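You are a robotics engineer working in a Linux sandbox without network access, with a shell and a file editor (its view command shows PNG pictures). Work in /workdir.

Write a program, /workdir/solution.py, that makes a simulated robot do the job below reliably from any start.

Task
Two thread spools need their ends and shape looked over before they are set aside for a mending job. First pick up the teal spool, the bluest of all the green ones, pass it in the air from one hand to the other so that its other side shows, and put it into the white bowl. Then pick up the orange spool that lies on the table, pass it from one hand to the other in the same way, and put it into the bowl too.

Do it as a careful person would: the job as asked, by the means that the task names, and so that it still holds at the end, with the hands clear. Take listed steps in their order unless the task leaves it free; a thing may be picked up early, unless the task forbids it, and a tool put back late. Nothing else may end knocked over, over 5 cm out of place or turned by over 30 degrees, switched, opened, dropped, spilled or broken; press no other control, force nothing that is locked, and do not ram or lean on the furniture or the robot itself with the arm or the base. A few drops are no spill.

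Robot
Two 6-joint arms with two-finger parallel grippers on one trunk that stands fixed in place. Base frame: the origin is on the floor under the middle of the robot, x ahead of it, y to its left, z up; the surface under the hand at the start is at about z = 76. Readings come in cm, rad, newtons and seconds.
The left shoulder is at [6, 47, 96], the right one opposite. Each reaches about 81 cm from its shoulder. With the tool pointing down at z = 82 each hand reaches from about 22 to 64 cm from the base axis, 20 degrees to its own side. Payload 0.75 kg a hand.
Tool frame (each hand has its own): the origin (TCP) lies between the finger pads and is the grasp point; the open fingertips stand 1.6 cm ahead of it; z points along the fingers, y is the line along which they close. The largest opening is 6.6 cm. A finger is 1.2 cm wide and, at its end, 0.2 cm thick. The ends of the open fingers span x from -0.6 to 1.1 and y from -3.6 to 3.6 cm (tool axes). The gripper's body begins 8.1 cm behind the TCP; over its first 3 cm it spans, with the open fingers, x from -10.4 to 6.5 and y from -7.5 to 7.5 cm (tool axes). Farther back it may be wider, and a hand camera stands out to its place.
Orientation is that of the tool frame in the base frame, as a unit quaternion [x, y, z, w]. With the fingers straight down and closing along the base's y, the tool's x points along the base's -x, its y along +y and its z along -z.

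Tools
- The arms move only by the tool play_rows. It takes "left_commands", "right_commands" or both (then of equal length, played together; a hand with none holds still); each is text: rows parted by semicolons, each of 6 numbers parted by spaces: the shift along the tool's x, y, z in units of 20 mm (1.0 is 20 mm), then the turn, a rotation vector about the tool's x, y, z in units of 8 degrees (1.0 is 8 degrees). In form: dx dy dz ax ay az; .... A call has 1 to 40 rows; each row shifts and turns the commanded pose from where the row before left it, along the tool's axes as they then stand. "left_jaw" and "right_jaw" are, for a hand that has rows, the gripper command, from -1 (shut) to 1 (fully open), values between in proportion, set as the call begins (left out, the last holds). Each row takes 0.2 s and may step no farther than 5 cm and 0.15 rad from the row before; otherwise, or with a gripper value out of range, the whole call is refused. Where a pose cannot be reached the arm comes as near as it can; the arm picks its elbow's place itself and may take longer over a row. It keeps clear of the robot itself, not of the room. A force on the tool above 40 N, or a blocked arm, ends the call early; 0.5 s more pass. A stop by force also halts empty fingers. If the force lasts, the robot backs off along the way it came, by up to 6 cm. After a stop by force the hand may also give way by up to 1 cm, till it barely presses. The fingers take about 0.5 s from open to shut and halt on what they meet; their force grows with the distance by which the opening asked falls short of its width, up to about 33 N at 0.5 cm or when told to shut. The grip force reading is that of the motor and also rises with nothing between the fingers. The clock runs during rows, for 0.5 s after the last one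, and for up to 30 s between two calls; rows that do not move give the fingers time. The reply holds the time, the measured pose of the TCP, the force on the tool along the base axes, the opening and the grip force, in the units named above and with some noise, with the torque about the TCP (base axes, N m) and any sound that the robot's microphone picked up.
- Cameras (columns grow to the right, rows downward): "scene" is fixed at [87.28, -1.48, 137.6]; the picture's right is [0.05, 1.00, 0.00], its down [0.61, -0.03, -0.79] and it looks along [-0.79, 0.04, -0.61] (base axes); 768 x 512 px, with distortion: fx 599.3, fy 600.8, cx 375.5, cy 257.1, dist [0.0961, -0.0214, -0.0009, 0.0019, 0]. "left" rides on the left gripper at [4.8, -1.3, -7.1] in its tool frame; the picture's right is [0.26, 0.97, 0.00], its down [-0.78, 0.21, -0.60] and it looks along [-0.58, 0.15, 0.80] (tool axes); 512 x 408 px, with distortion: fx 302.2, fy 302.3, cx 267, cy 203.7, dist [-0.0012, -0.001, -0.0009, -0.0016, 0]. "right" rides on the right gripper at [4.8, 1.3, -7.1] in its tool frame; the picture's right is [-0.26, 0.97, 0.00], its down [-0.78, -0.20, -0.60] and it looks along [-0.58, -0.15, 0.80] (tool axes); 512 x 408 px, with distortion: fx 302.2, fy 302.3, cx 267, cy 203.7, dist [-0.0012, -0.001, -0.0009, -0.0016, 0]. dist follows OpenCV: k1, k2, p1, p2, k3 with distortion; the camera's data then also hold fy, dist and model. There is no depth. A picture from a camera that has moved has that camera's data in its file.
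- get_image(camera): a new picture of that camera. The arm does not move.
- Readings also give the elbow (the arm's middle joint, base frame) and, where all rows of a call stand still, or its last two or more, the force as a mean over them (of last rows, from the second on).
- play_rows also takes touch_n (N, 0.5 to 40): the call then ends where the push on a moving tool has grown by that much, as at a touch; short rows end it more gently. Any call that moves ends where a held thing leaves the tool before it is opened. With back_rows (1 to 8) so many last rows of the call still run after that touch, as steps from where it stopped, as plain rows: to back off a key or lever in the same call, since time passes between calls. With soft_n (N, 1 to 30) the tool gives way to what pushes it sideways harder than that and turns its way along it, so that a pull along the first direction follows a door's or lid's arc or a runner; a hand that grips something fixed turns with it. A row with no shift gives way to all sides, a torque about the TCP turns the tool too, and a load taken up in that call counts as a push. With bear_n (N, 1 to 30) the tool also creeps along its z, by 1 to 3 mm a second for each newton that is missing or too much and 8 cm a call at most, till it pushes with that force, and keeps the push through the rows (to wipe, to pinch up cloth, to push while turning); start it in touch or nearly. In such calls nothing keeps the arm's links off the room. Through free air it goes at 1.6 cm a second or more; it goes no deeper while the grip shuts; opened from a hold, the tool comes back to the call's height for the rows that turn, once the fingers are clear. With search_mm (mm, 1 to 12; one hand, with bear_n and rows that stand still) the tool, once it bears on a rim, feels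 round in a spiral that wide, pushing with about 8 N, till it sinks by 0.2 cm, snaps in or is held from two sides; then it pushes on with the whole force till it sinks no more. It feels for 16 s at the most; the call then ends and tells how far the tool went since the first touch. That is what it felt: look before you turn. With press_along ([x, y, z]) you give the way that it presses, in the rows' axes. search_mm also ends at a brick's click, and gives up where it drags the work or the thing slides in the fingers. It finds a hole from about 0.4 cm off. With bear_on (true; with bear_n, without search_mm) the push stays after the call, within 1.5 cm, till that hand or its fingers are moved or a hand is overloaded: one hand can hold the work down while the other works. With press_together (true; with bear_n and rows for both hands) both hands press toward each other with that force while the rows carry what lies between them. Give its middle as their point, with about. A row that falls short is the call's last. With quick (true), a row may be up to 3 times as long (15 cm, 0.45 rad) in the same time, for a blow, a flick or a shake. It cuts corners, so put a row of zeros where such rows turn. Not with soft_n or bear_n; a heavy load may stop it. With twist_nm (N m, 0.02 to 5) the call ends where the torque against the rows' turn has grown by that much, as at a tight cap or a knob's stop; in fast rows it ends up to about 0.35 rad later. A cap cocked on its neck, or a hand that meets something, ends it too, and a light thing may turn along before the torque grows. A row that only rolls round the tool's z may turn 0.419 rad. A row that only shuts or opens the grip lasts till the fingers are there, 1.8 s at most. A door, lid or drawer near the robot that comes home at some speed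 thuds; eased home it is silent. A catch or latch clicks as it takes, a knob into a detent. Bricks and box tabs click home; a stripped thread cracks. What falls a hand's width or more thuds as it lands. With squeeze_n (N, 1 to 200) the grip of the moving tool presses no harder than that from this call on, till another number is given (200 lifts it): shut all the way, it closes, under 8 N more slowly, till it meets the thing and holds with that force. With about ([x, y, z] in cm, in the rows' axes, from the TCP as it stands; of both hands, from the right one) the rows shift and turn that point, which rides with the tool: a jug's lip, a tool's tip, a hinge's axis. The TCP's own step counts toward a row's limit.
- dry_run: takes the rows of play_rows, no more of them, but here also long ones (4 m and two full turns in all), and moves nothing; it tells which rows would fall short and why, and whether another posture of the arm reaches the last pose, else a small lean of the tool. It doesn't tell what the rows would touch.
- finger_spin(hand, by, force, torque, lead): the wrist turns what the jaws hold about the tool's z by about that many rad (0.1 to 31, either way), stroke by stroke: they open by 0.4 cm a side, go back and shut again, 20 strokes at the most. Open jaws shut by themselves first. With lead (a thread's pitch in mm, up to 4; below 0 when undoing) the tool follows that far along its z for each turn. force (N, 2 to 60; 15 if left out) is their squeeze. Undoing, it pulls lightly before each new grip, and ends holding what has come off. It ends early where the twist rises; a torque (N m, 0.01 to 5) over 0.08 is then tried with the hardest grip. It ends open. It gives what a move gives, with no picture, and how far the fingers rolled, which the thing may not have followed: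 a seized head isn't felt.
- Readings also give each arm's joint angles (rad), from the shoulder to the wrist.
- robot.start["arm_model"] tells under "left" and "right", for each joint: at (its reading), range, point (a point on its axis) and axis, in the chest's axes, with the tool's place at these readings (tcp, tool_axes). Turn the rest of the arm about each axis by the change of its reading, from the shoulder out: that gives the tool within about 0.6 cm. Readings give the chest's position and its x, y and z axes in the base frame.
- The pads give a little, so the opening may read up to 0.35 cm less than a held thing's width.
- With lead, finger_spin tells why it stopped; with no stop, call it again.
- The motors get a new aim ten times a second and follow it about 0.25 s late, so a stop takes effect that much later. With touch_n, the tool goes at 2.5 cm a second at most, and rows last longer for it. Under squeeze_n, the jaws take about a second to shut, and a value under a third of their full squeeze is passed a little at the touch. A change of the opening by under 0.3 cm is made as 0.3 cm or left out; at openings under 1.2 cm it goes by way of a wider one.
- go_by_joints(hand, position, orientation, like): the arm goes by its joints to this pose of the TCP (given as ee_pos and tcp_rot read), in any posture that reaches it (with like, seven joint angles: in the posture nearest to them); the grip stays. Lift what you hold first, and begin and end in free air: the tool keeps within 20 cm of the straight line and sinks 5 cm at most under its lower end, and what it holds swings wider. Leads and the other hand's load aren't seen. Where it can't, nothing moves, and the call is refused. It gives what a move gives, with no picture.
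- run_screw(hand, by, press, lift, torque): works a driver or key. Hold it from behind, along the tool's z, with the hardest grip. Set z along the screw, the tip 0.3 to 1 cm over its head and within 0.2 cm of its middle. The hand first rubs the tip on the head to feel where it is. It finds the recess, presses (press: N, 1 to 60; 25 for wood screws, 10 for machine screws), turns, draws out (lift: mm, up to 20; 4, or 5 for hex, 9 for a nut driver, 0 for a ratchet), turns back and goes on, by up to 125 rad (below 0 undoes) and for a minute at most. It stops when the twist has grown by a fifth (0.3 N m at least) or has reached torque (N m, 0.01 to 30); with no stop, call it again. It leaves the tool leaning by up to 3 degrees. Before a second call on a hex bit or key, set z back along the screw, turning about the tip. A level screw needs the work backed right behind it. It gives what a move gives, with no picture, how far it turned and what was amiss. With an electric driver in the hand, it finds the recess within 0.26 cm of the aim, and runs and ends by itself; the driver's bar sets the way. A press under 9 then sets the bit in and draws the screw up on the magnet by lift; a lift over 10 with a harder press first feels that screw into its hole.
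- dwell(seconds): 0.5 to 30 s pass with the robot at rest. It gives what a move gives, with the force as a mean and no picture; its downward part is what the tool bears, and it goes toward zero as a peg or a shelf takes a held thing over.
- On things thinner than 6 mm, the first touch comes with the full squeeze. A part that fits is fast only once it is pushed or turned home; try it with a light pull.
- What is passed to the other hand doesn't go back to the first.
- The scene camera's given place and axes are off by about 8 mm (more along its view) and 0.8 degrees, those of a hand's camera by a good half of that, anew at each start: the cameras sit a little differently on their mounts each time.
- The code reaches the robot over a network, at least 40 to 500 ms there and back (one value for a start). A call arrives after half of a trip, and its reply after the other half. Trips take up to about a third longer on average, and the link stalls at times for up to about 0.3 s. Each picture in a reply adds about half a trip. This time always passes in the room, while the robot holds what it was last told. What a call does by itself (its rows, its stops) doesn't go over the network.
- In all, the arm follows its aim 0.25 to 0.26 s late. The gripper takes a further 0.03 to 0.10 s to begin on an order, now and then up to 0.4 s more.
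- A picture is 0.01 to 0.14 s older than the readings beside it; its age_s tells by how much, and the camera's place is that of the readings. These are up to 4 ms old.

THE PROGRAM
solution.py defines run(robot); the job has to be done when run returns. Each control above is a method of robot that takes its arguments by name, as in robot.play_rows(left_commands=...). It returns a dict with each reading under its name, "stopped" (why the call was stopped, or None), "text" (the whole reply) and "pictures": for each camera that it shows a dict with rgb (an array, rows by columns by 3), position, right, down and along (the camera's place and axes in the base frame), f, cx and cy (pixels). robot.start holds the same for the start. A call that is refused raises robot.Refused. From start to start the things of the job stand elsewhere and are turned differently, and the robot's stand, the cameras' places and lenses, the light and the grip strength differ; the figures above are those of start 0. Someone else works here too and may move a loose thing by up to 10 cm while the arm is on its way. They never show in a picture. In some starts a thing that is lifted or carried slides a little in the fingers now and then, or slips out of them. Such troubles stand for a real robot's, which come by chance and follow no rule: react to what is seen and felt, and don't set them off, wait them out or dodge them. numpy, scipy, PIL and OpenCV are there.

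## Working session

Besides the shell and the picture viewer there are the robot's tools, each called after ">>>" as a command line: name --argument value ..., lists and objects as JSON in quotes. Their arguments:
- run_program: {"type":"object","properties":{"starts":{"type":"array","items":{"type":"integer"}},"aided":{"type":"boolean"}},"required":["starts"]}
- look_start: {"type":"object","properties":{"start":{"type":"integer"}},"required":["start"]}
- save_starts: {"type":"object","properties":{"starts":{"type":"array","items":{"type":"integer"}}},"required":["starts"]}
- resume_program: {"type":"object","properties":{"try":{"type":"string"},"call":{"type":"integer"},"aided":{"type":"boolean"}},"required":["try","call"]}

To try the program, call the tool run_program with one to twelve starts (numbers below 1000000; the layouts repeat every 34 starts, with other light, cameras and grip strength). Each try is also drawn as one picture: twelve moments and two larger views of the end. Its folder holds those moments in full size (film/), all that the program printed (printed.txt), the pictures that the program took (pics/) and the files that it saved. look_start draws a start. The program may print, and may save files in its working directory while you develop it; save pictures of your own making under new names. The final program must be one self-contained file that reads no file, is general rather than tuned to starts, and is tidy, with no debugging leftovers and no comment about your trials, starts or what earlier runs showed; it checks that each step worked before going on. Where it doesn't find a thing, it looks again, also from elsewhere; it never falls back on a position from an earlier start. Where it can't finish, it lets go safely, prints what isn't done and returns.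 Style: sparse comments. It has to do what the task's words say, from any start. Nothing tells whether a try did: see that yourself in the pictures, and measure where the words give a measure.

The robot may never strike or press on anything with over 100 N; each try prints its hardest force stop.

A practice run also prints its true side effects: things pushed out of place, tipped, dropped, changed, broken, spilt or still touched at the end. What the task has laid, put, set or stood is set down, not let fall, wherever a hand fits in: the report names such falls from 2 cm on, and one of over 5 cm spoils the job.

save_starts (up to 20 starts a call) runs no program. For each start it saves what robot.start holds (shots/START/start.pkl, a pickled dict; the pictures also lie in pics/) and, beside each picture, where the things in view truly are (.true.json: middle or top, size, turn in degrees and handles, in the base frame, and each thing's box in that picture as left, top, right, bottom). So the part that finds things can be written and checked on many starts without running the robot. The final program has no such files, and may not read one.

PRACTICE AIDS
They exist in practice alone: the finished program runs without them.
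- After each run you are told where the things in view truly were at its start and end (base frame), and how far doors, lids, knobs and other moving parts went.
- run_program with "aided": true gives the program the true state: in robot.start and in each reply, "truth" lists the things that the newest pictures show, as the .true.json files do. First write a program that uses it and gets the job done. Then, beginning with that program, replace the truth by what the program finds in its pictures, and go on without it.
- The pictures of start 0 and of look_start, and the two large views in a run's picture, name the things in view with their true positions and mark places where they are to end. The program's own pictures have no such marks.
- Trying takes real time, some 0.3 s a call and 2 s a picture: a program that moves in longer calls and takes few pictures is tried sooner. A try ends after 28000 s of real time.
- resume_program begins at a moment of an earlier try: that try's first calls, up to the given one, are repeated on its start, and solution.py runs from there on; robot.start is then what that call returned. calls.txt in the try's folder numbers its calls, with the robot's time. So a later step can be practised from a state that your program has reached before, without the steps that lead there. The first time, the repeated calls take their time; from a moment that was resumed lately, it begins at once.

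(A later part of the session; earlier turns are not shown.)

```bash
cd /workdir; cat src/c_bowl.py src/d_hand.py
```

```text
def edge_field(rgb, usable):
    """Thin edges of light and tint, as complex numbers that hold twice their direction."""
    light = rgb.mean(2) + 5
    field = 0
    for channel in (np.log(light), 2.5 * (rgb[..., 1] + 5 - light) / light):
        channel = cv2.GaussianBlur(channel, (0, 0), 1.2)
        field = field + (cv2.Sobel(channel, -1, 0, 1) / 8 + 1j * cv2.Sobel(channel, -1, 1, 0) / 8) ** 2
    power = np.abs(field).astype(np.float32)
    rows, columns = np.indices(power.shape, dtype=np.float32)
    step = np.exp(0.5j * np.angle(field)).astype(np.complex64)
    for side in (-1, 1):
        usable = usable & (power >= cv2.remap(power, columns + side * step.imag, rows + side * step.real,
                                              cv2.INTER_LINEAR))
    return field / (power + 0.004 ** 2) * usable


def find_bowl(view, around, reach, size_spread, least_score):
    """The middle of the bowl's rim within reach of a place, or None."""
    distance = np.linalg.norm(view.position - around)
    cell = max(0.06, distance / view.focal)
    ticks = np.arange(-reach - 1.2 * BOWL_RADIUS, reach + 1.2 * BOWL_RADIUS, cell)
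    ground = around + np.stack([*np.meshgrid(ticks, ticks, indexing="ij"), np.zeros((len(ticks),) * 2)], -1)
    pixels = view.project(ground).astype(np.float32)
    flatten = lambda image: cv2.remap(image, pixels[..., 0], pixels[..., 1], cv2.INTER_LINEAR)
    bright = np.percentile(view.value, 90)
    pale = (flatten(view.value) > 0.3 * bright) & (flatten(view.saturation) < 0.3) & view.shows(pixels)
    usable = cv2.erode(pale.astype(np.uint8), np.ones((5, 5), np.uint8)) > 0
    edges = edge_field(flatten(cv2.GaussianBlur(view.rgb, (0, 0), 0.6)), usable)

    count = int(1.2 * BOWL_RADIUS / cell)
    span = np.arange(-count, count + 1) * cell
    spoke = span[:, None] + 1j * span
    gather = lambda image, kernel: cv2.filter2D(image.astype(np.float32), -1, kernel.astype(np.float32),
                                                borderType=cv2.BORDER_CONSTANT)
    ring = lambda radius: np.exp(-0.5 * ((np.abs(spoke) - radius) / cell) ** 2) * cell / (2 * np.pi * radius)
    near = np.hypot(*np.meshgrid(ticks, ticks)) < reach
    best = (0, None, None, None)
    for scale in 1 + size_spread * np.linspace(-1, 1, 1 + 2 * int(size_spread * BOWL_RADIUS / cell + 0.5)):
        lip = ring(scale * BOWL_RADIUS) + 0.5 * ring(scale * (BOWL_RADIUS - BOWL_LIP))
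        kernel = lip * np.exp(2j * np.angle(spoke))
        score = (gather(edges.real, kernel.real) + gather(edges.imag, kernel.imag)) * near
        spot = np.unravel_index(score.argmax(), score.shape)
        if score[spot] > best[0]:
            best = (score[spot], spot, scale, gather(usable, lip / lip.sum())[spot])
    score, spot, scale, share = best
    note('bowl score %.2f share %.2f scale %.2f' % (score, share or 0, scale or 0))  # DEV
    if score < least_score or score < 0.35 * share:
        return None
    return view.position + (ground[spot] - view.position) / scale


# ---------------------------------------------------------------- moving

def legs(knots):
    """Split a joint path so that a stretched arm first rises and then sinks.

    Were its shoulder and elbow to turn against each other, their friction would read as a push and stop it.
    """
    stretched = np.flatnonzero(knots[:, 2] < STRETCHED_ELBOW)
    if not len(stretched):
        return [knots]
    first, last = max(stretched[0] - 1, 0), min(stretched[-1] + 1, len(knots) - 1)
    change = (knots[last] - knots[first])[1:3]
    if change.min() > 0.003 or change.max() < -0.003:
        return [knots]
    lift = np.abs(change) / 2 + 0.003
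    top = (knots[first] + knots[last]) / 2 + [0, -lift[0], -lift[1], 0, lift.sum(), 0]
    return [np.vstack([knots[:first + 1], top]), np.vstack([top, knots[last:]])]


class Hand:
    """An arm with its gripper and camera.

    The soft joints stop short of their command, so each is told to go farther by its slack.
    """

    def __init__(self, robot, side, readings):
        self.robot, self.side, self.readings = robot, side, readings
        self.outward = 1 if side == "left" else -1
        model = robot.start["arm_model"][side]
        chest, chest_axes = np.array(robot.start["chest position"]), np.array(robot.start["chest axes"])
        self.real = np.linalg.norm(model["axis"], axis=1) > 0.5
        self.zero, self.limits = np.array(model["at"])[self.real], np.array(model["range"])[self.real]
        self.pivots = chest + np.array(model["point"])[self.real] @ chest_axes
        self.hinges = np.array([unit(axis @ chest_axes) for axis in np.array(model["axis"])[self.real]])
        self.tool = (chest + model["tcp"] @ chest_axes,
                     Rotation.from_matrix((model["tool_axes"] @ chest_axes).T).as_matrix())
        self.slack = np.array(JOINT_SLACK)
        self.command, self.aim = self.pose, self.joints
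        self.shut = False

        picture = robot.start["pictures"][side]
        self.white = white_point(picture["rgb"])
        position, axes = camera_pose(picture)
        self.mount = self.to_tool(position), self.pose[1].T @ axes
        self.calibrated = False
        self.calibrate(picture)

    @property
    def pose(self):
        return (np.array(self.readings[f"{self.side}_ee_pos"]),
                Rotation.from_quat(self.readings[f"{self.side}_tcp_rot"]).as_matrix())

    @property
    def joints(self):
        return np.array(self.readings[f"{self.side}_joint angles"])[self.real]

    @property
    def opening(self):
        return self.readings[f"{self.side}_opening"]

    def to_tool(self, point):
        position, axes = self.pose
        return (point - position) @ axes

    def holds(self, spool):
        return self.shut and -0.9 < self.opening - 2 * spool.radius < 0.5

    def calibrate(self, picture):
        mount = fit_mount(View(picture, self.white, self.mount), self.opening / 2)
        if mount is not None:
            self.mount, self.calibrated = mount, True

    def look(self):
        picture = self.robot.get_image(camera=self.side)["pictures"][self.side]
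        if not self.calibrated and not self.shut:
            self.calibrate(picture)
        position, axes = self.pose
        return View(picture, self.white, (position + axes @ self.mount[0], axes @ self.mount[1]))

    def forward(self, joints):
        """The tool's position and axes at these joint angles, and the Jacobian."""
        rotation, shift, hinges, pivots = np.eye(3), np.zeros(3), [], []
        for hinge, pivot, step in zip(self.hinges, self.pivots, turn(self.hinges * (joints - self.zero)[:, None])):
            hinges.append(rotation @ hinge)
            pivots.append(rotation @ pivot + shift)
            rotation = rotation @ step
            shift = pivots[-1] - rotation @ pivot
        position = rotation @ self.tool[0] + shift
        return position, rotation @ self.tool[1], np.hstack([np.cross(hinges, position - pivots) / 20, hinges]).T

    def solve(self, pose, joints):
        """Joint angles near the given ones that reach the pose, or None."""
        for _ in range(40):
            position, axes, jacobian = self.forward(joints)
            error = np.r_[(pose[0] - position) / 20, axes @ turn_between(axes, pose[1])]
            if np.linalg.norm(error) < 3e-4:
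                return joints
            step = jacobian.T @ np.linalg.solve(jacobian @ jacobian.T + 1e-3 * np.eye(6), error)
            joints = np.clip(joints + step * min(1, 0.4 / np.abs(step).max()),
                             np.maximum(self.limits[:, 0] + 0.05, [-9, -9, MIN_ELBOW, -9, -9, -9]),
                             self.limits[:, 1] - 0.05)
        return None

    def posture(self, pose):
        """Joint angles for a pose with the elbow up, or None."""
        sideways = abs(pose[1][2, 2]) < 0.4
        for roll in (0.0, 2.2, -2.2):
            joints = self.solve(pose, np.array([0.7, 0.7, 1.4, 2.0 if sideways else 0.0, 1.2, roll]))
            if joints is not None and joints[4] > 0.25:
                return joints
        return None

    def strain(self, positions, axes):
        """A cost for how far the arm has to stretch to reach these poses."""
        stretch = np.linalg.norm(positions - WRIST_TO_TCP * axes[:, 2] - self.pivots[1], axis=-1)
        return 0.04 * np.maximum(stretch - EASY_REACH, 0) ** 2 + 10 * np.maximum(stretch - REACH, 0)

    def play(self, aims, **options):
        """Send joint aims as rows."""
        rows = []
        for aim in aims:
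            position, axes, _ = self.forward(aim)
            count = int(max(np.linalg.norm(position - self.command[0]) / 4.5,
                            np.linalg.norm(turn_between(self.command[1], axes)) / 0.135)) + 1
            for joints in np.linspace(self.aim, aim, count + 1)[1:]:
                position, axes, _ = self.forward(joints)
                row = np.r_[(position - self.command[0]) @ self.command[1] / 2,
                            np.degrees(turn_between(self.command[1], axes)) / 8]
                rows.append(" ".join(f"{value:.5f}" for value in row))
                self.command, self.aim = (position, axes), joints
        for first in range(0, len(rows), 40):
            self.send("; ".join(rows[first:first + 40]), **options)

    def send(self, rows, **options):
        try:
            self.readings.update(self.robot.play_rows(**{f"{self.side}_commands": rows}, **options))
            trouble = self.readings["stopped"]
        except self.robot.Refused as refusal:
            trouble = str(refusal)
        if trouble:
            self.resync()
            raise Failure(f"the {self.side} hand was stopped ({trouble})")

    def resync(self):
        """Make the commanded pose known again after a call that ended early."""
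        self.command, self.aim = self.pose, self.joints
        try:
            self.readings.update(self.robot.go_by_joints(
                hand=self.side, position=self.readings[f"{self.side}_ee_pos"],
                orientation=self.readings[f"{self.side}_tcp_rot"], like=self.readings[f"{self.side}_joint angles"]))
        except self.robot.Refused:
            pass

    def eased(self, knots, pace):
        """Joint angles row by row, about pace cm apart and closer at both ends."""
        poses = [self.forward(joints)[:2] for joints in knots]
        steps = [max(np.linalg.norm(b[0] - a[0]) / pace, np.linalg.norm(turn_between(a[1], b[1])) / 0.12) + 1e-6
                 for a, b in zip(poses, poses[1:])]
        along = np.r_[0, np.cumsum(steps)]
        speed = np.r_[0.3, 0.7, np.ones(int(along[-1])), 0.6, 0.25]
        marks = np.cumsum(speed) / speed.sum() * along[-1]
        return np.column_stack([np.interp(marks, along, column) for column in knots.T])

    def follow(self, knots, pace):
        """Go through joint angles, and learn the slack from where the joints come to rest."""
        path = np.vstack([self.eased(leg, pace) for leg in legs(np.array(knots))])
        way, last, aims = np.zeros(6), knots[0], []
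        for joints in path:
            moving = np.abs(joints - last) > 0.002
            way, last = np.where(moving, np.sign(joints - last), way), np.where(moving, joints, last)
            aims.append(np.where(way == 0, self.aim, joints + np.where(way > 0, self.slack[1], self.slack[0])))
        self.play(aims)

        miss = np.clip(knots[-1] - self.joints, -0.02, 0.02) * (way != 0)
        self.slack += miss * np.where(way == [[-1], [1]], 0.8, 0.4)
        self.slack = np.clip(self.slack, np.array(JOINT_SLACK) - 0.025, np.array(JOINT_SLACK) + 0.025)
        self.slack[1] = np.maximum(self.slack[1], self.slack[0])

    def move(self, pose, pace=1.5):
        """Go to a pose in a straight line."""
        position, axes, _ = self.forward(self.joints)
        swing, knots = turn_between(axes, pose[1]), [self.joints]
        count = 1 + int(np.linalg.norm(pose[0] - position) / 1.5 + np.linalg.norm(swing) / 0.1)
        for share in np.arange(1, count + 1) / count:
            knots.append(self.solve((position + share * (pose[0] - position), axes @ turn(share * swing)), knots[-1]))
            if knots[-1] is None:
                raise Failure(f"the {self.side} hand can't reach there")
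        self.follow(knots, pace)

    def travel(self, pose):
        """Go to a pose through free air, in a straight line but turning the way that the joints allow."""
        goal = self.posture(pose)
        if goal is None:
            raise Failure(f"the {self.side} hand can't reach there")
        line = np.linspace(self.forward(self.joints)[0], pose[0], 20)
        knots = [self.solve((position, self.forward(joints)[1]), joints)
                 for position, joints in zip(line, np.linspace(self.joints, goal, 20))]
        self.follow([joints for joints in knots if joints is not None], 3.5)

    def back_off(self, distance, pace=1.5):
        self.move(shifted(self.pose, [0, 0, -distance]), pace)

    def grip(self, opening):
        self.shut = opening == 0
        self.send("0 0 0 0 0 0", **{f"{self.side}_jaw": 2 * min(opening / MAX_OPENING, 1) - 1})
```

```bash
cd /workdir; cat src/e_plan.py src/f_job.py src/z_dev.py
```

```text
# ---------------------------------------------------------------- planning

def hand_points(opening):
    """Points on the outside of the fingers and of the gripper's body, in the tool frame."""
    fingers = [(x, side * (opening / 2 + 0.3 + 0.42 * back), 1.6 - back)
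               for back in (0, 0.7, 1.4, 2.1, 2.8, 3.5, 4.2, 5, 6, 7.5) for side in (-1, 1)
               for x in (-0.09 - 0.36 * back, 0.87 + 0.21 * back)]
    body = [(x, side * y, z) for side in (-1, 1) for x, y, z in (
        (-10.4, 3.5, -8.1), (-6.5, 3.5, -8.1), (-2.5, 7.5, -8.1), (2.5, 7.5, -8.1), (6.5, 2.5, -7), (6.5, 0, -7))]
    return np.array(fingers + body)


def ground(points, bowl, contents, margin):
    """Height of what lies under each point; the bowl is widened by margin."""
    near_robot = points[..., 0] < BASE_PLATE_X
    points = points - bowl
    radius = np.hypot(points[..., 0], points[..., 1])
    height = np.interp(radius + margin, *BOWL_PROFILE) * (radius < BOWL_RADIUS + margin) - BOWL_HEIGHT
    for spool, sight in contents.items():
        local = (points - sight.centre) @ frame(sight.axis * [1, 1, 0], UP)
        # A spool rolls aside at a light touch, so it counts as a little thinner than it is.
        along, aside = np.abs(local[..., 0]), np.abs(local[..., 1]) + SPOOL_GIVE
        girth = np.where(along < spool.half, spool.radius, 0.7 * (along < CORE_HALF))
        top = sight.centre[2] + np.sqrt(np.maximum(girth ** 2 - aside ** 2, 0))
        height = np.where(aside < girth, np.maximum(height, top), height)
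    return np.where(near_robot, BASE_PLATE_Z, bowl[2] + height)


def lean(roll, pitch):
    """Turn of the tool in degrees; a positive pitch leans the hand over the end that it holds."""
    return turn(np.radians([0, -pitch, 0])) @ turn(np.radians([roll, 0, 0]))


def grip_pose(sight, approach, grip):
    axes = frame(sight.axis, approach) @ grip.lean
    return sight.centre + grip.offset * sight.axis - axes @ [PAD_X, 0, grip.depth], axes


def plan_pick(hand, spool, sight, bowl, contents):
    """The best way to take a lying spool by one end: (cost, sight with its axis toward that end, grip)."""
    bowl = np.r_[bowl[:2], TABLE_Z + BOWL_HEIGHT]
    level = TABLE_Z + spool.radius + BOWL_PROFILE[1][0] * (np.linalg.norm((sight.centre - bowl)[:2]) < BOWL_RADIUS)
    options = []
    for way, pitch, roll, room in itertools.product((1, -1), range(-30, 50, 5), range(-20, 25, 5), (2.4, 1.2)):
        turned = sight._replace(axis=way * sight.axis)
        grip = Grip(lean(roll, pitch), 1.4, 1.9 - spool.radius, 2 * spool.radius + room)
        position, axes = grip_pose(turned, -UP, grip)
        strain = hand.strain(position + np.array([0 * UP, LIFT * UP, axes @ HOVER]), axes).max()
        if strain > 3:
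            continue
        body = position + hand_points(grip.opening) @ axes.T + (level - sight.centre[2]) * UP
        overlap = np.max(ground(body, bowl, contents, 0.5) + 0.15 - body[:, 2])
        rise = np.clip(overlap, 0, 0.5)
        cost = (strain + max(pitch, -2 * pitch) / 25 + abs(roll) / 15 + 2 * rise + 3 * np.clip(overlap - rise, 0, 3)
                + 0.5 * (room < 2) + 0.2 * np.linalg.norm(turn_between(hand.pose[1], axes)))
        options.append((cost, turned, grip._replace(depth=grip.depth + rise)))
    for cost, turned, grip in sorted(options, key=lambda option: option[0]):
        if hand.posture(grip_pose(turned, -UP, grip)) is not None:
            return cost, turned, grip
    return np.inf, None, None


def plan_release(hand, spool, held, bowl, contents, axes=None):
    """The tool's pose that brings the held spool lowest in the bowl with the fingers free to open."""
    angles = np.linspace(0, 2 * np.pi, 12, endpoint=False)
    ring = np.column_stack([np.cos(angles), np.sin(angles)]) @ across(held.axis)
    points = np.vstack([hand_points(2 * spool.radius + RELEASE_GAP) - held.centre]
                       + [spool.radius * ring + along * held.axis
                          for along in np.linspace(-1, 1, 5) * (spool.half - SPOOL_EDGE / 2)]
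                       + [0.6 * ring[::3] + end * CORE_HALF * held.axis for end in (-1, 1)])
    if axes is None:
        step, attitudes = 0.4, [turn(np.radians([0, 0, yaw])) @ DOWNWARD @ lean(roll, pitch) for yaw, roll, pitch in
                                itertools.product(range(0, 360, 15), range(-24, 25, 8), range(-20, 31, 10))]
    else:
        step, attitudes = 0.15, [axes]
    ticks = np.arange(-3.6, 3.7, step)
    spots = bowl + np.array([(x, y, 0) for x in ticks for y in ticks if np.hypot(x, y) < 3.7])
    options = []
    for axes in attitudes:
        aside = unit(np.cross(UP, axes @ held.axis))
        if contents:
            # Side by side, a second spool can't come to rest on top of the first.
            askew = max(abs(aside @ sight.axis) for sight in contents.values())
            placing = 6 * askew ** 2 + 0.15 * np.abs((spots - bowl) @ np.cross(aside, UP))
        else:
            askew = 0
            wanted = bowl + 1.1 * aside * np.sign(aside[1] * hand.outward)
            placing = 0.6 * np.linalg.norm(spots - wanted, axis=1) + 0.5 * (1 - abs(aside[1]))
        if askew > 0.5 and len(attitudes) > 1:
            continue
        body = points @ axes.T
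        heights = np.max(ground(spots[:, None] + body, bowl, contents, 0.3) - body[:, 2], axis=1)
        positions = np.column_stack([spots[:, :2], heights + RELEASE_HEIGHT]) - axes @ held.centre
        cost = (heights + placing + 0.8 * np.arccos(np.clip(-axes[2, 2], -1, 1)) + 0.2 * axes[0, 0]
                + np.maximum(hand.strain(positions + 6 * UP, axes), hand.strain(bowl - OVERLOOK * axes[:, 2], axes)))
        options.append((cost.min(), (positions[cost.argmin()], axes)))
    for cost, pose in sorted(options, key=lambda option: option[0])[:40]:
        if hand.posture(pose) is not None:
            return pose
    raise Failure(f"the {hand.side} hand can't reach into the bowl")


# ---------------------------------------------------------------- the job

def on_table(point):
    return 20 < point[0] < 72 and abs(point[1]) < 45


def close_in(hand, sight, find, aim, stations):
    """Bring the open fingers round a spool, looking at each station till the hand stands right."""
    for shift, tolerance in stations:
        for attempt in range(5):
            hand.move(shifted(aim(sight), shift), 1.0)
            seen = find(hand.look(), sight)
            if seen is None:
                raise Failure("it isn't where it was")
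            sight = seen._replace(axis=seen.axis * np.sign(seen.axis @ sight.axis))
            miss = hand.to_tool(shifted(aim(sight), shift)[0])
            note('station', shift, 'miss', miss, 'centre', sight.centre, 'axis', sight.axis @ hand.pose[1], 'hue %.0f' % sight.hue)  # DEV
            if np.all(np.abs(miss) < np.array(tolerance) * (1 + 0.25 * attempt)):
                break
        else:
            raise Failure(f"the {hand.side} hand didn't settle at it")


class Job:
    def __init__(self, robot):
        self.robot = robot
        readings = dict(robot.start)
        self.hands = [Hand(robot, side, readings) for side in ("left", "right")]
        self.white = white_point(robot.start["pictures"]["scene"]["rgb"])
        self.bowl = None
        # The spools in the bowl, placed from the middle of its rim.
        self.contents = {}
        # The hand that the current spool has been passed to, and the free place where it lay.
        self.taker = None
        self.origin = None

    def other(self, hand):
        return self.hands[hand is self.hands[0]]

    def park(self, hand):
        place = np.array([31, 36 * hand.outward, 98])
        if np.linalg.norm(hand.pose[0] - place) > 4:
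            hand.travel((place, DOWNWARD))

    def scene(self):
        picture = self.robot.get_image(camera="scene")["pictures"]["scene"]
        return View(picture, self.white, camera_pose(picture))

    def views(self):
        """The table from one place after another."""
        yield self.scene()
        for hand in self.hands:
            self.park(hand)
        yield self.scene()
        for hand in self.hands:
            for x, y, yaw in ((27, 8, 0), (36, 18, -50 * hand.outward)):
                hand.travel((np.array([x, y * hand.outward, 102]), turn(np.radians([0, 0, yaw])) @ DOWNWARD))
                yield hand.look()
            self.park(hand)

    def search_bowl(self):
        for view in self.views():
            bowl = find_bowl(view, np.array([38, 0, TABLE_Z + BOWL_HEIGHT]), 24, 0.08, 0.48)
            if bowl is not None:
                self.bowl = view.on_level(view.project(bowl), TABLE_Z + BOWL_HEIGHT)[0]
                note('bowl from afar', self.bowl)  # DEV
                return
        raise Failure("the bowl wasn't found")

    def search(self, spool):
        """Look till the spool is seen; a green one of doubtful hue is compared with all other views."""
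        sights = []
        for view in self.views():
            sight = find_lying(view, spool, on_table, np.linalg.norm(view.position - [45, 0, TABLE_Z]))
            note('search', sight)  # DEV
            if sight is not None:
                sights.append(sight._replace(centre=view.on_level(view.project(sight.centre), TABLE_Z + spool.radius)[0]))
                if spool is not TEAL or sight.hue >= SURE_TEAL_HUE:
                    break
        if not sights:
            raise Failure("it wasn't found")
        return max(sights, key=lambda sight: sight.hue)

    def confirm_hold(self, hand, spool):
        if not hand.holds(spool):
            raise Failure(f"it isn't in the {hand.side} hand")

    def in_hand(self, hand, spool, view=None):
        """The held spool in the hand's tool frame."""
        self.confirm_hold(hand, spool)
        position, axes = hand.pose
        sight = find_held(view or hand.look(), spool, position + axes @ [-1, 0, 0.5], axes[:, 0], 3)
        if sight is None:
            raise Failure(f"it can't be made out in the {hand.side} hand")
        note('in hand', hand.side, hand.to_tool(sight.centre), sight.axis @ axes, hand.opening)  # DEV
        return Sight(hand.to_tool(sight.centre) * [1, 0, 1], unit(sight.axis @ axes * [1, 0, 1]), sight.hue)

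    def pick(self, spool, hands):
        self.search_bowl()
        sight = self.search(spool)
        plans = []
        for hand in hands:
            cost, turned, grip = plan_pick(hand, spool, sight, self.bowl, self.contents)
            across_to_bowl = self.bowl[1] * hand.outward
            plans.append((cost + 0.12 * max(across_to_bowl, 0), hand, turned, grip))
        note('plans', [round(p[0], 2) for p in plans])  # DEV
        cost, hand, sight, grip = min(plans, key=lambda plan: plan[0])
        if grip is None:
            raise Failure("it lies out of reach")
        self.park(self.other(hand))
        hand.grip(MAX_OPENING)
        hand.travel(shifted(grip_pose(sight, -UP, grip), HOVER))

        def find(view, known, leeway=2.5):
            near = lambda point: np.linalg.norm((point - known.centre)[:2]) < leeway
            return find_lying(view, spool, near, np.linalg.norm(view.position - known.centre), known.centre[2])

        seen = find(hand.look(), sight, 6)
        note('hover', hand.side, seen)  # DEV
        if seen is None:
            raise Failure("it isn't where it was")
        cost, sight, grip = plan_pick(hand, spool, seen, self.bowl + seen.centre - sight.centre, self.contents)
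        if grip is None:
            raise Failure("it lies out of reach")
        note('grip', np.degrees(turn_between(np.eye(3), grip.lean)), grip.depth, 'cost %.2f' % cost)  # DEV
        aim = lambda sight: grip_pose(sight, -UP, grip)
        if np.linalg.norm(turn_between(hand.pose[1], aim(sight)[1])) > 0.4:
            hand.travel(shifted(aim(sight), HOVER))
        hand.grip(grip.opening)
        close_in(hand, sight, find, aim, [([0.5, 0, -4.2], [1.2, 0.7, 1.2]), ([0, 0, 0], [0.3, 0.6, 0.3])])
        self.origin = hand.pose
        hand.grip(0)
        self.confirm_hold(hand, spool)
        hand.move((hand.pose[0] + LIFT * UP, hand.pose[1]))
        self.confirm_hold(hand, spool)
        return hand

    def pass_over(self, spool, giver):
        """The hands meet face to face, each at one end of the spool."""
        taker = self.other(giver)
        meeting = np.array([np.clip(self.bowl[0] + 9, 41, 47), 0, 93])
        toward_giver = np.array([0, giver.outward, 0])
        held = self.in_hand(giver, spool)
        axes = frame([-1, 0, 0], -toward_giver) @ frame(held.axis, [0, 0, 1]).T
        giver.travel((meeting - axes @ held.centre, axes))

        def aim(sight):
            taken = ([PAD_X, 0, held.centre[2]] - held.centre) @ held.axis
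            offset = np.clip(2.7 - taken + 0.9 * abs(held.axis[2]), 1.1, 1.8)
            return grip_pose(sight, toward_giver, Grip(lean(0, 10), offset, 0.3, MAX_OPENING))

        def find(view, known, leeway=2.5):
            self.confirm_hold(giver, spool)
            return find_held(view, spool, known.centre, known.axis, leeway)

        sight = Sight(meeting, np.array([1.0, 0, 0]), held.hue)
        taker.grip(MAX_OPENING)
        taker.travel(shifted(aim(sight), [3, 0, -12]))
        sight = find(taker.look(), sight, 10)
        note('standoff', sight)  # DEV
        if sight is None:
            raise Failure(f"the {taker.side} hand doesn't see it")
        held = self.in_hand(giver, spool)
        close_in(taker, sight, find, aim, [([0.6, 0, -4.5], [0.5, 0.8, 1.0]), ([0, 0, 0], [0.3, 0.4, 0.35])])
        taker.grip(0)
        note('both', giver.opening, taker.opening)  # DEV
        self.confirm_hold(taker, spool)
        giver.grip(MAX_OPENING)
        self.confirm_hold(taker, spool)
        self.taker = taker
        giver.back_off(8)

    def see_bowl(self, view, reach):
        """Take the bowl and what lies in it from a hand's view."""
        bowl = find_bowl(view, self.bowl, reach, 0.1, 0.2)
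        note('bowl seen', bowl)  # DEV
        if bowl is None:
            raise Failure("the bowl isn't where it was")
        self.bowl = bowl
        for spool in self.contents:
            sight = self.in_bowl(view, spool)
            if sight is not None:
                self.contents[spool] = sight

    def in_bowl(self, view, spool):
        depth = BOWL_HEIGHT - BOWL_PROFILE[1][0] - spool.radius
        within = lambda point: np.linalg.norm((point - self.bowl)[:2]) < BOWL_RADIUS - 1
        sight = find_lying(view, spool, within, np.linalg.norm(view.position - self.bowl) + depth,
                           self.bowl[2] - depth, 0.7)
        note('in bowl', spool.name, sight and (sight.centre - self.bowl, sight.axis, round(sight.hue)))  # DEV
        return sight and sight._replace(centre=np.r_[(sight.centre - self.bowl)[:2], -depth])

    def put(self, spool, hand):
        self.park(self.other(hand))
        held = self.in_hand(hand, spool)
        axes = plan_release(hand, spool, held, self.bowl, self.contents)[1]
        hand.travel(shifted((self.bowl, axes), [0, 0, -OVERLOOK]))
        view = hand.look()
        held = self.in_hand(hand, spool, view)
        self.see_bowl(view, 12)

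        position, axes = plan_release(hand, spool, held, self.bowl, self.contents)
        hand.travel((np.r_[position[:2], self.bowl[2] + 4], axes))
        view = hand.look()
        held = self.in_hand(hand, spool, view)
        self.see_bowl(view, 3)
        position, axes = plan_release(hand, spool, held, self.bowl, self.contents, axes)
        note('release at', position + axes @ held.centre - self.bowl, 'x', axes[:, 0], 'z', axes[:, 2])  # DEV
        hand.move((np.r_[position[:2], self.bowl[2] + 3], axes), 1.0)
        hand.move((position + UP, axes), 1.0)
        hand.move((position, axes), 0.5)
        note('release miss', hand.pose[0] - position)  # DEV
        snap(hand)  # DEV
        self.confirm_hold(hand, spool)
        hand.grip(2 * spool.radius + RELEASE_GAP)
        snap(hand)  # DEV
        hand.back_off(6, 0.8)
        hand.grip(MAX_OPENING)
        hand.move(shifted((self.bowl, axes), [1, 0, -OVERLOOK]))
        view = hand.look()
        self.see_bowl(view, 4)
        sight = self.in_bowl(view, spool)
        if sight is None:
            raise Failure("it isn't seen in the bowl")
        self.contents[spool] = sight

    def regroup(self, spool):
        """After a step that failed: free the hands from the table, the bowl and each other."""
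        keeper = next((hand for hand in [self.taker, *self.hands] if hand and hand.holds(spool)), None)
        for hand in self.hands:
            position, axes = hand.pose
            if hand is not keeper:
                if hand.shut:
                    hand.grip(2 * spool.radius + 1)
                if position[2] < TABLE_Z + 10 or abs(axes[2, 2]) < 0.4:
                    hand.back_off(8)
            elif position[2] < TABLE_Z + 10:
                hand.move((position + 8 * UP, axes))

    def bring(self, spool):
        """Pick, pass and put one spool, taking up again where a step fails."""
        self.taker = None
        for attempt in range(ATTEMPTS):
            try:
                if attempt:
                    self.regroup(spool)
                holder = next((hand for hand in self.hands if hand.holds(spool)), None)
                holder = holder or self.pick(spool, [self.taker] if self.taker else self.hands)
                if self.taker is None:
                    self.pass_over(spool, holder)
                self.put(spool, self.taker)
                return True
            except Failure as failure:
                print(f"{spool.name}: {failure}")
        return False


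def run(robot):
    job = Job(robot)
    for spool in (TEAL, ORANGE):
        if not job.bring(spool):
            print("not done")
            break
    for hand in job.hands:
        job.park(hand)


# ---- development only
import pickle, time
np.set_printoptions(precision=2, suppress=True, linewidth=200)
_state = {"log": [], "calls": 0, "file": None, "t": 0}


def note(*a):
    f = _state["file"]
    if f:
        print("[%d t=%.0f]" % (_state["calls"], _state["t"]), *a, file=f, flush=True)


def snap(hand):
    hand.look()


class _Spy:
    def __init__(self, robot):
        self._r = robot
        self.start, self.Refused = robot.start, robot.Refused

    def __getattr__(self, name):
        f = getattr(self._r, name)

        def call(**kw):
            r = f(**kw)
            _state["calls"] += 1
            _state["t"] = r.get("time_s", _state["t"])
            _state["log"].append(dict(r, _call=name, _args=kw))
            if r.get("stopped"):
                note("STOP", r["stopped"])
            for line in r["text"].split("\n"):
                if "sound" in line or "heard" in line:
                    note("SOUND", line)
            if "truth" in r and name == "get_image":
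                note("   truth", kw["camera"], [(t["name"][:6], t["centre"]) for t in r["truth"] if t["name"] in ("thread spool", "damping bowl")])
            return r
        return call


_run = run
_print = print


def print(*a, **k):
    _print(*a, **k)
    if "file" not in k:
        note("PRINT", *a)


def run(robot):
    _state["file"] = open("notes.txt", "w")
    _state["log"].append(robot.start)
    try:
        _run(_Spy(robot))
    finally:
        note("END")
        pickle.dump(_state["log"], open("log.pkl", "wb"))
```

```bash
cd /workdir; ls runs; for s in 0 1; do echo "== $s"; grep -v truth runs/007_start$s/notes.txt | cut -c1-200 | head -60; done; ls runs/007_start3; cat dev/common.py dev/ed.py
```

```text
003_start0
004_start0
005_start3
005_start7
006_start0
007_start0
007_start1
007_start3
007_start6
== 0
[1 t=0] bowl score 0.85 share 1.00 scale 1.00
[1 t=0] bowl from afar [32.97  2.99 81.  ]
[2 t=0] search Sight(centre=array([44.55, -8.35, 77.58]), axis=array([0.86, 0.51, 0.  ]), hue=157.53282165527344)
[2 t=0] plans [np.float64(inf), np.float64(0.13)]
[6 t=7] hover right Sight(centre=array([45.16, -8.34, 77.73]), axis=array([0.83, 0.56, 0.01]), hue=156.9918212890625)
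[6 t=7] grip [0. 0. 0.] 0.1499999999999999 cost 0.05
[9 t=11] station [0.5, 0, -4.2] miss [0.26 0.4  0.07] centre [44.7  -8.14 77.63] axis [ 1.   -0.01 -0.01] hue 157
[11 t=14] station [0, 0, 0] miss [ 0.04  0.17 -0.  ] centre [44.45 -7.91 77.63] axis [ 1.   -0.01  0.03] hue 157
[14 t=18] in hand right [-1.57 -0.13  1.1 ] [ 0.77  0.05 -0.64] 3.31
[14 t=18] PRINT teal spool: the right hand can't reach there
[15 t=18] in hand right [-1.55 -0.17  1.07] [ 0.76  0.08 -0.64] 3.31
[15 t=18] PRINT teal spool: the right hand can't reach there
[16 t=18] in hand right [-1.56 -0.13  1.09] [ 0.77  0.06 -0.64] 3.31
[16 t=18] PRINT teal spool: the right hand can't reach there
[17 t=18] in hand right [-1.54 -0.1   1.09] [ 0.76  0.04 -0.65] 3.31
[17 t=18] PRINT teal spool: the right hand can't reach there
[18 t=18] in hand right [-1.55 -0.2   1.08] [ 0.77  0.1  -0.63] 3.31
[18 t=18] PRINT teal spool: the right hand can't reach there
[19 t=18] in hand right [-1.54 -0.16  1.06] [ 0.76  0.08 -0.64] 3.31
[19 t=18] PRINT teal spool: the right hand can't reach there
[20 t=18] in hand right [-1.54 -0.17  1.07] [ 0.76  0.08 -0.64] 3.31
[20 t=18] PRINT teal spool: the right hand can't reach there
[21 t=18] in hand right [-1.54 -0.16  1.07] [ 0.76  0.08 -0.64] 3.31
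[21 t=18] PRINT teal spool: the right hand can't reach there
[21 t=18] PRINT not done
[22 t=26] END
== 1
[1 t=0] bowl score 0.94 share 1.00 scale 1.03
[1 t=0] bowl from afar [36.36 10.14 81.  ]
[2 t=0] search Sight(centre=array([50.68, -7.15, 78.64]), axis=array([0.87, 0.48, 0.05]), hue=157.047119140625)
[2 t=0] plans [np.float64(inf), np.float64(0.61)]
[6 t=8] hover right Sight(centre=array([49.5 , -7.96, 77.77]), axis=array([ 0.89,  0.46, -0.  ]), hue=158.13450622558594)
[6 t=8] grip [  0. -10.   0.] 0.1499999999999999 cost 0.47
[9 t=12] PRINT teal spool: it isn't where it was
[11 t=15] bowl score 0.47 share 0.50 scale 0.92
[13 t=20] bowl score 0.92 share 1.00 scale 1.03
[13 t=20] bowl from afar [36.51 10.14 81.  ]
[14 t=20] search Sight(centre=array([ 52.98, -12.71,  78.28]), axis=array([-0.08, -1.  , -0.01]), hue=157.64828491210938)
[14 t=20] plans [np.float64(inf), np.float64(0.88)]
[17 t=26] hover right Sight(centre=array([ 52.18, -13.66,  77.72]), axis=array([ 0.13,  0.99, -0.01]), hue=158.48297119140625)
[17 t=26] grip [ 0. -5.  0.] 0.1499999999999999 cost 0.42
[20 t=32] station [0.5, 0, -4.2] miss [ 0.37  0.04 -0.08] centre [ 52.   -13.78  77.77] axis [ 1.   -0.   -0.09] hue 158
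[22 t=36] station [0, 0, 0] miss [0.11 0.1  0.2 ] centre [ 51.93 -13.86  77.79] axis [ 1.    0.   -0.08] hue 157
[25 t=41] in hand right [-0.98  0.02  0.35] [ 0.99 -0.   -0.14] 3.35
[29 t=54] standoff Sight(centre=array([44.46, -0.2 , 91.62]), axis=array([1.  , 0.05, 0.03]), hue=156.45838928222656)
[30 t=54] in hand right [-0.96  0.04  0.44] [ 1.   -0.02 -0.08] 3.38
[32 t=58] station [0.6, 0, -4.5] miss [0.01 1.3  0.35] centre [44.18 -0.6  92.12] axis [ 0.99  0.01 -0.14] hue 157
[34 t=61] station [0.6, 0, -4.5] miss [ 0.26 -0.02 -0.09] centre [44.25 -0.54 92.15] axis [ 0.99  0.02 -0.16] hue 156
[36 t=64] station [0, 0, 0] miss [-0.02  0.06 -0.  ] centre [44.3  -0.61 92.46] axis [ 0.99 -0.   -0.14] hue 156
[37 t=66] both 3.38 3.38
[41 t=76] in hand left [-1.26 -0.    0.61] [ 1.    0.01 -0.08] 3.38
[43 t=85] in hand left [-1.3  -0.    0.62] [ 0.99  0.01 -0.12] 3.38
[43 t=85] bowl score 0.37 share 0.43 scale 0.98
[43 t=85] bowl seen [36.54  8.05 80.66]
[45 t=89] in hand left [-1.32  0.01  0.67] [ 1.    0.02 -0.09] 3.38
[45 t=89] bowl score 0.38 share 0.43 scale 1.01
[45 t=89] bowl seen [36.    7.81 80.78]
[45 t=89] release at [ 0.    0.9  -2.06] x [-1.  0.  0.] z [ 0.  0. -1.]
[48 t=96] release miss [-0.05  0.12 -0.12]
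[55 t=105] bowl score 0.83 share 0.94 scale 0.98
[55 t=105] bowl seen [36.58  8.17 80.44]
[55 t=105] in bowl teal spool (array([-0.12,  0.91, -2.29]), array([1.  , 0.01, 0.03]), 157)
[56 t=105] bowl score 0.86 share 0.94 scale 1.00
[56 t=105] bowl from afar [36.22 10.44 81.  ]
[57 t=105] search Sight(centre=array([50.28,  7.58, 77.27]), axis=array([ 0.86,  0.51, -0.02]), hue=23.83913803100586)
[57 t=105] plans [np.float64(2.67), np.float64(2.32)]
[61 t=116] hover right Sight(centre=array([49.3 ,  6.06, 77.28]), axis=array([ 0.88,  0.48, -0.02]), hue=22.82438087463379)
[61 t=116] grip [  0. -40.   0.] 0.44999999999999996 cost 1.81
[64 t=121] station [0.5, 0, -4.2] miss [-0.2  -0.08 -0.09] centre [49.27  6.01 77.35] axis [ 0.78  0.   -0.63] hue 20
[66 t=126] station [0, 0, 0] miss [ 0.43  0.3  -0.04] centre [49.32  5.96 77.4 ] axis [ 0.78 -0.01 -0.63] hue 20
[68 t=129] station [0, 0, 0] miss [ 0.24 -0.21 -0.02] centre [49.26  5.95 77.39] axis [ 0.76  0.   -0.65] hue 19
[71 t=134] in hand right [-0.65 -0.05  1.32] [ 0.74  0.03 -0.67] 2.76
[71 t=134] PRINT orange spool: the right hand can't reach there
[73 t=138] in hand right [-0.64 -0.06  1.34] [ 0.75  0.03 -0.66] 2.76
[73 t=138] PRINT orange spool: the right hand can't reach there
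[74 t=138] in hand right [-0.65 -0.06  1.34] [ 0.75  0.03 -0.66] 2.76
[74 t=138] PRINT orange spool: the right hand can't reach there
[75 t=138] in hand right [-0.64 -0.06  1.33] [ 0.75  0.03 -0.66] 2.76
[75 t=138] PRINT orange spool: the right hand can't reach there
[76 t=138] in hand right [-0.64 -0.06  1.33] [ 0.75  0.03 -0.66] 2.76
[76 t=138] PRINT orange spool: the right hand can't reach there
[77 t=138] in hand right [-0.64 -0.06  1.34] [ 0.75  0.03 -0.66] 2.76
[77 t=138] PRINT orange spool: the right hand can't reach there
[78 t=138] in hand right [-0.65 -0.06  1.34] [ 0.75  0.03 -0.66] 2.76
[78 t=138] PRINT orange spool: the right hand can't reach there
[79 t=138] in hand right [-0.65 -0.06  1.35] [ 0.75  0.03 -0.66] 2.76
[79 t=138] PRINT orange spool: the right hand can't reach there
calls.txt
film
film.png
log.pkl
notes.txt
pics
printed.txt
solution.py
import sys, pickle, json, glob, time, types, os
import numpy as np, cv2
np.set_printoptions(precision=2,suppress=True,linewidth=170)
def load(parts=None):
    src=''.join(open(f).read() for f in sorted(glob.glob('/workdir/src/[a-y]_*.py')))
    m=types.ModuleType('S'); m.note=lambda *a:None; exec(compile(src,'S','exec'),m.__dict__); return m
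S=load()
def start(s): return pickle.load(open(f'/workdir/shots/{s}/start.pkl','rb'))
def truth(s):
    T=json.load(open(f'/workdir/shots/{s}/pics/000_scene.true.json'))['things']
    sp=sorted([t for t in T if t['name']=='thread spool'],key=lambda t:-t['size'][0])
    return np.array(sp[0]['centre']),np.array(sp[1]['centre']),np.array([t for t in T if 'bowl' in t['name']][0]['centre'])
def toolpose(d,h): return np.array(d[h+'_ee_pos']),S.Rotation.from_quat(d[h+'_tcp_rot']).as_matrix()
def mount(d,h):
    p,R=toolpose(d,h); pic=d['pictures'][h]; c,C=S.camera_pose(pic)
    v=S.View(pic,S.white_point(pic['rgb']),(R.T@(c-p),R.T@C))
    return S.fit_mount(v,3.3)
def yaw(a): return (np.degrees(np.arctan2(a[1],a[0]))+60)%180-60
def runviews(run):
    L=pickle.load(open(f'/workdir/runs/{run}/log.pkl','rb')); d=L[0]
    mt={h:mount(d,h) for h in ('left','right')}; W={c:S.white_point(p['rgb']) for c,p in d['pictures'].items()}
    out=[]; last=d
    for i,r in enumerate(L):
        if 'left_ee_pos' in r: last=r
        for c,pic in r['pictures'].items():
            if c=='scene': pose=S.camera_pose(pic); tp=None
            else:
                tp=p,R=toolpose(last,c); pose=(p+R@mt[c][0],R@mt[c][1])
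            out.append((i,c,S.View(pic,W[c],pose),tp,last,r))
    return out
def draw_spool(im,v,sp,c,a,col=(0,255,255)):
    h=cv2.convexHull(v.project(S.spool_points(sp,c,a)).astype(np.float32)); cv2.polylines(im,[(h*16).astype(np.int32)],True,col,1,cv2.LINE_AA,4)
def bgr(v): return np.clip(v.rgb[:,:,::-1],0,255).astype(np.uint8).copy()
def sub(f,a,b):
    f='/workdir/src/'+f; s=open(f).read(); assert s.count(a)==1,(f,s.count(a),a); open(f,'w').write(s.replace(a,b))
def between(f,a,b,new):
    f='/workdir/src/'+f; s=open(f).read(); i=s.index(a); j=s.index(b,i) if b else len(s); open(f,'w').write(s[:i]+new+s[j:])
```

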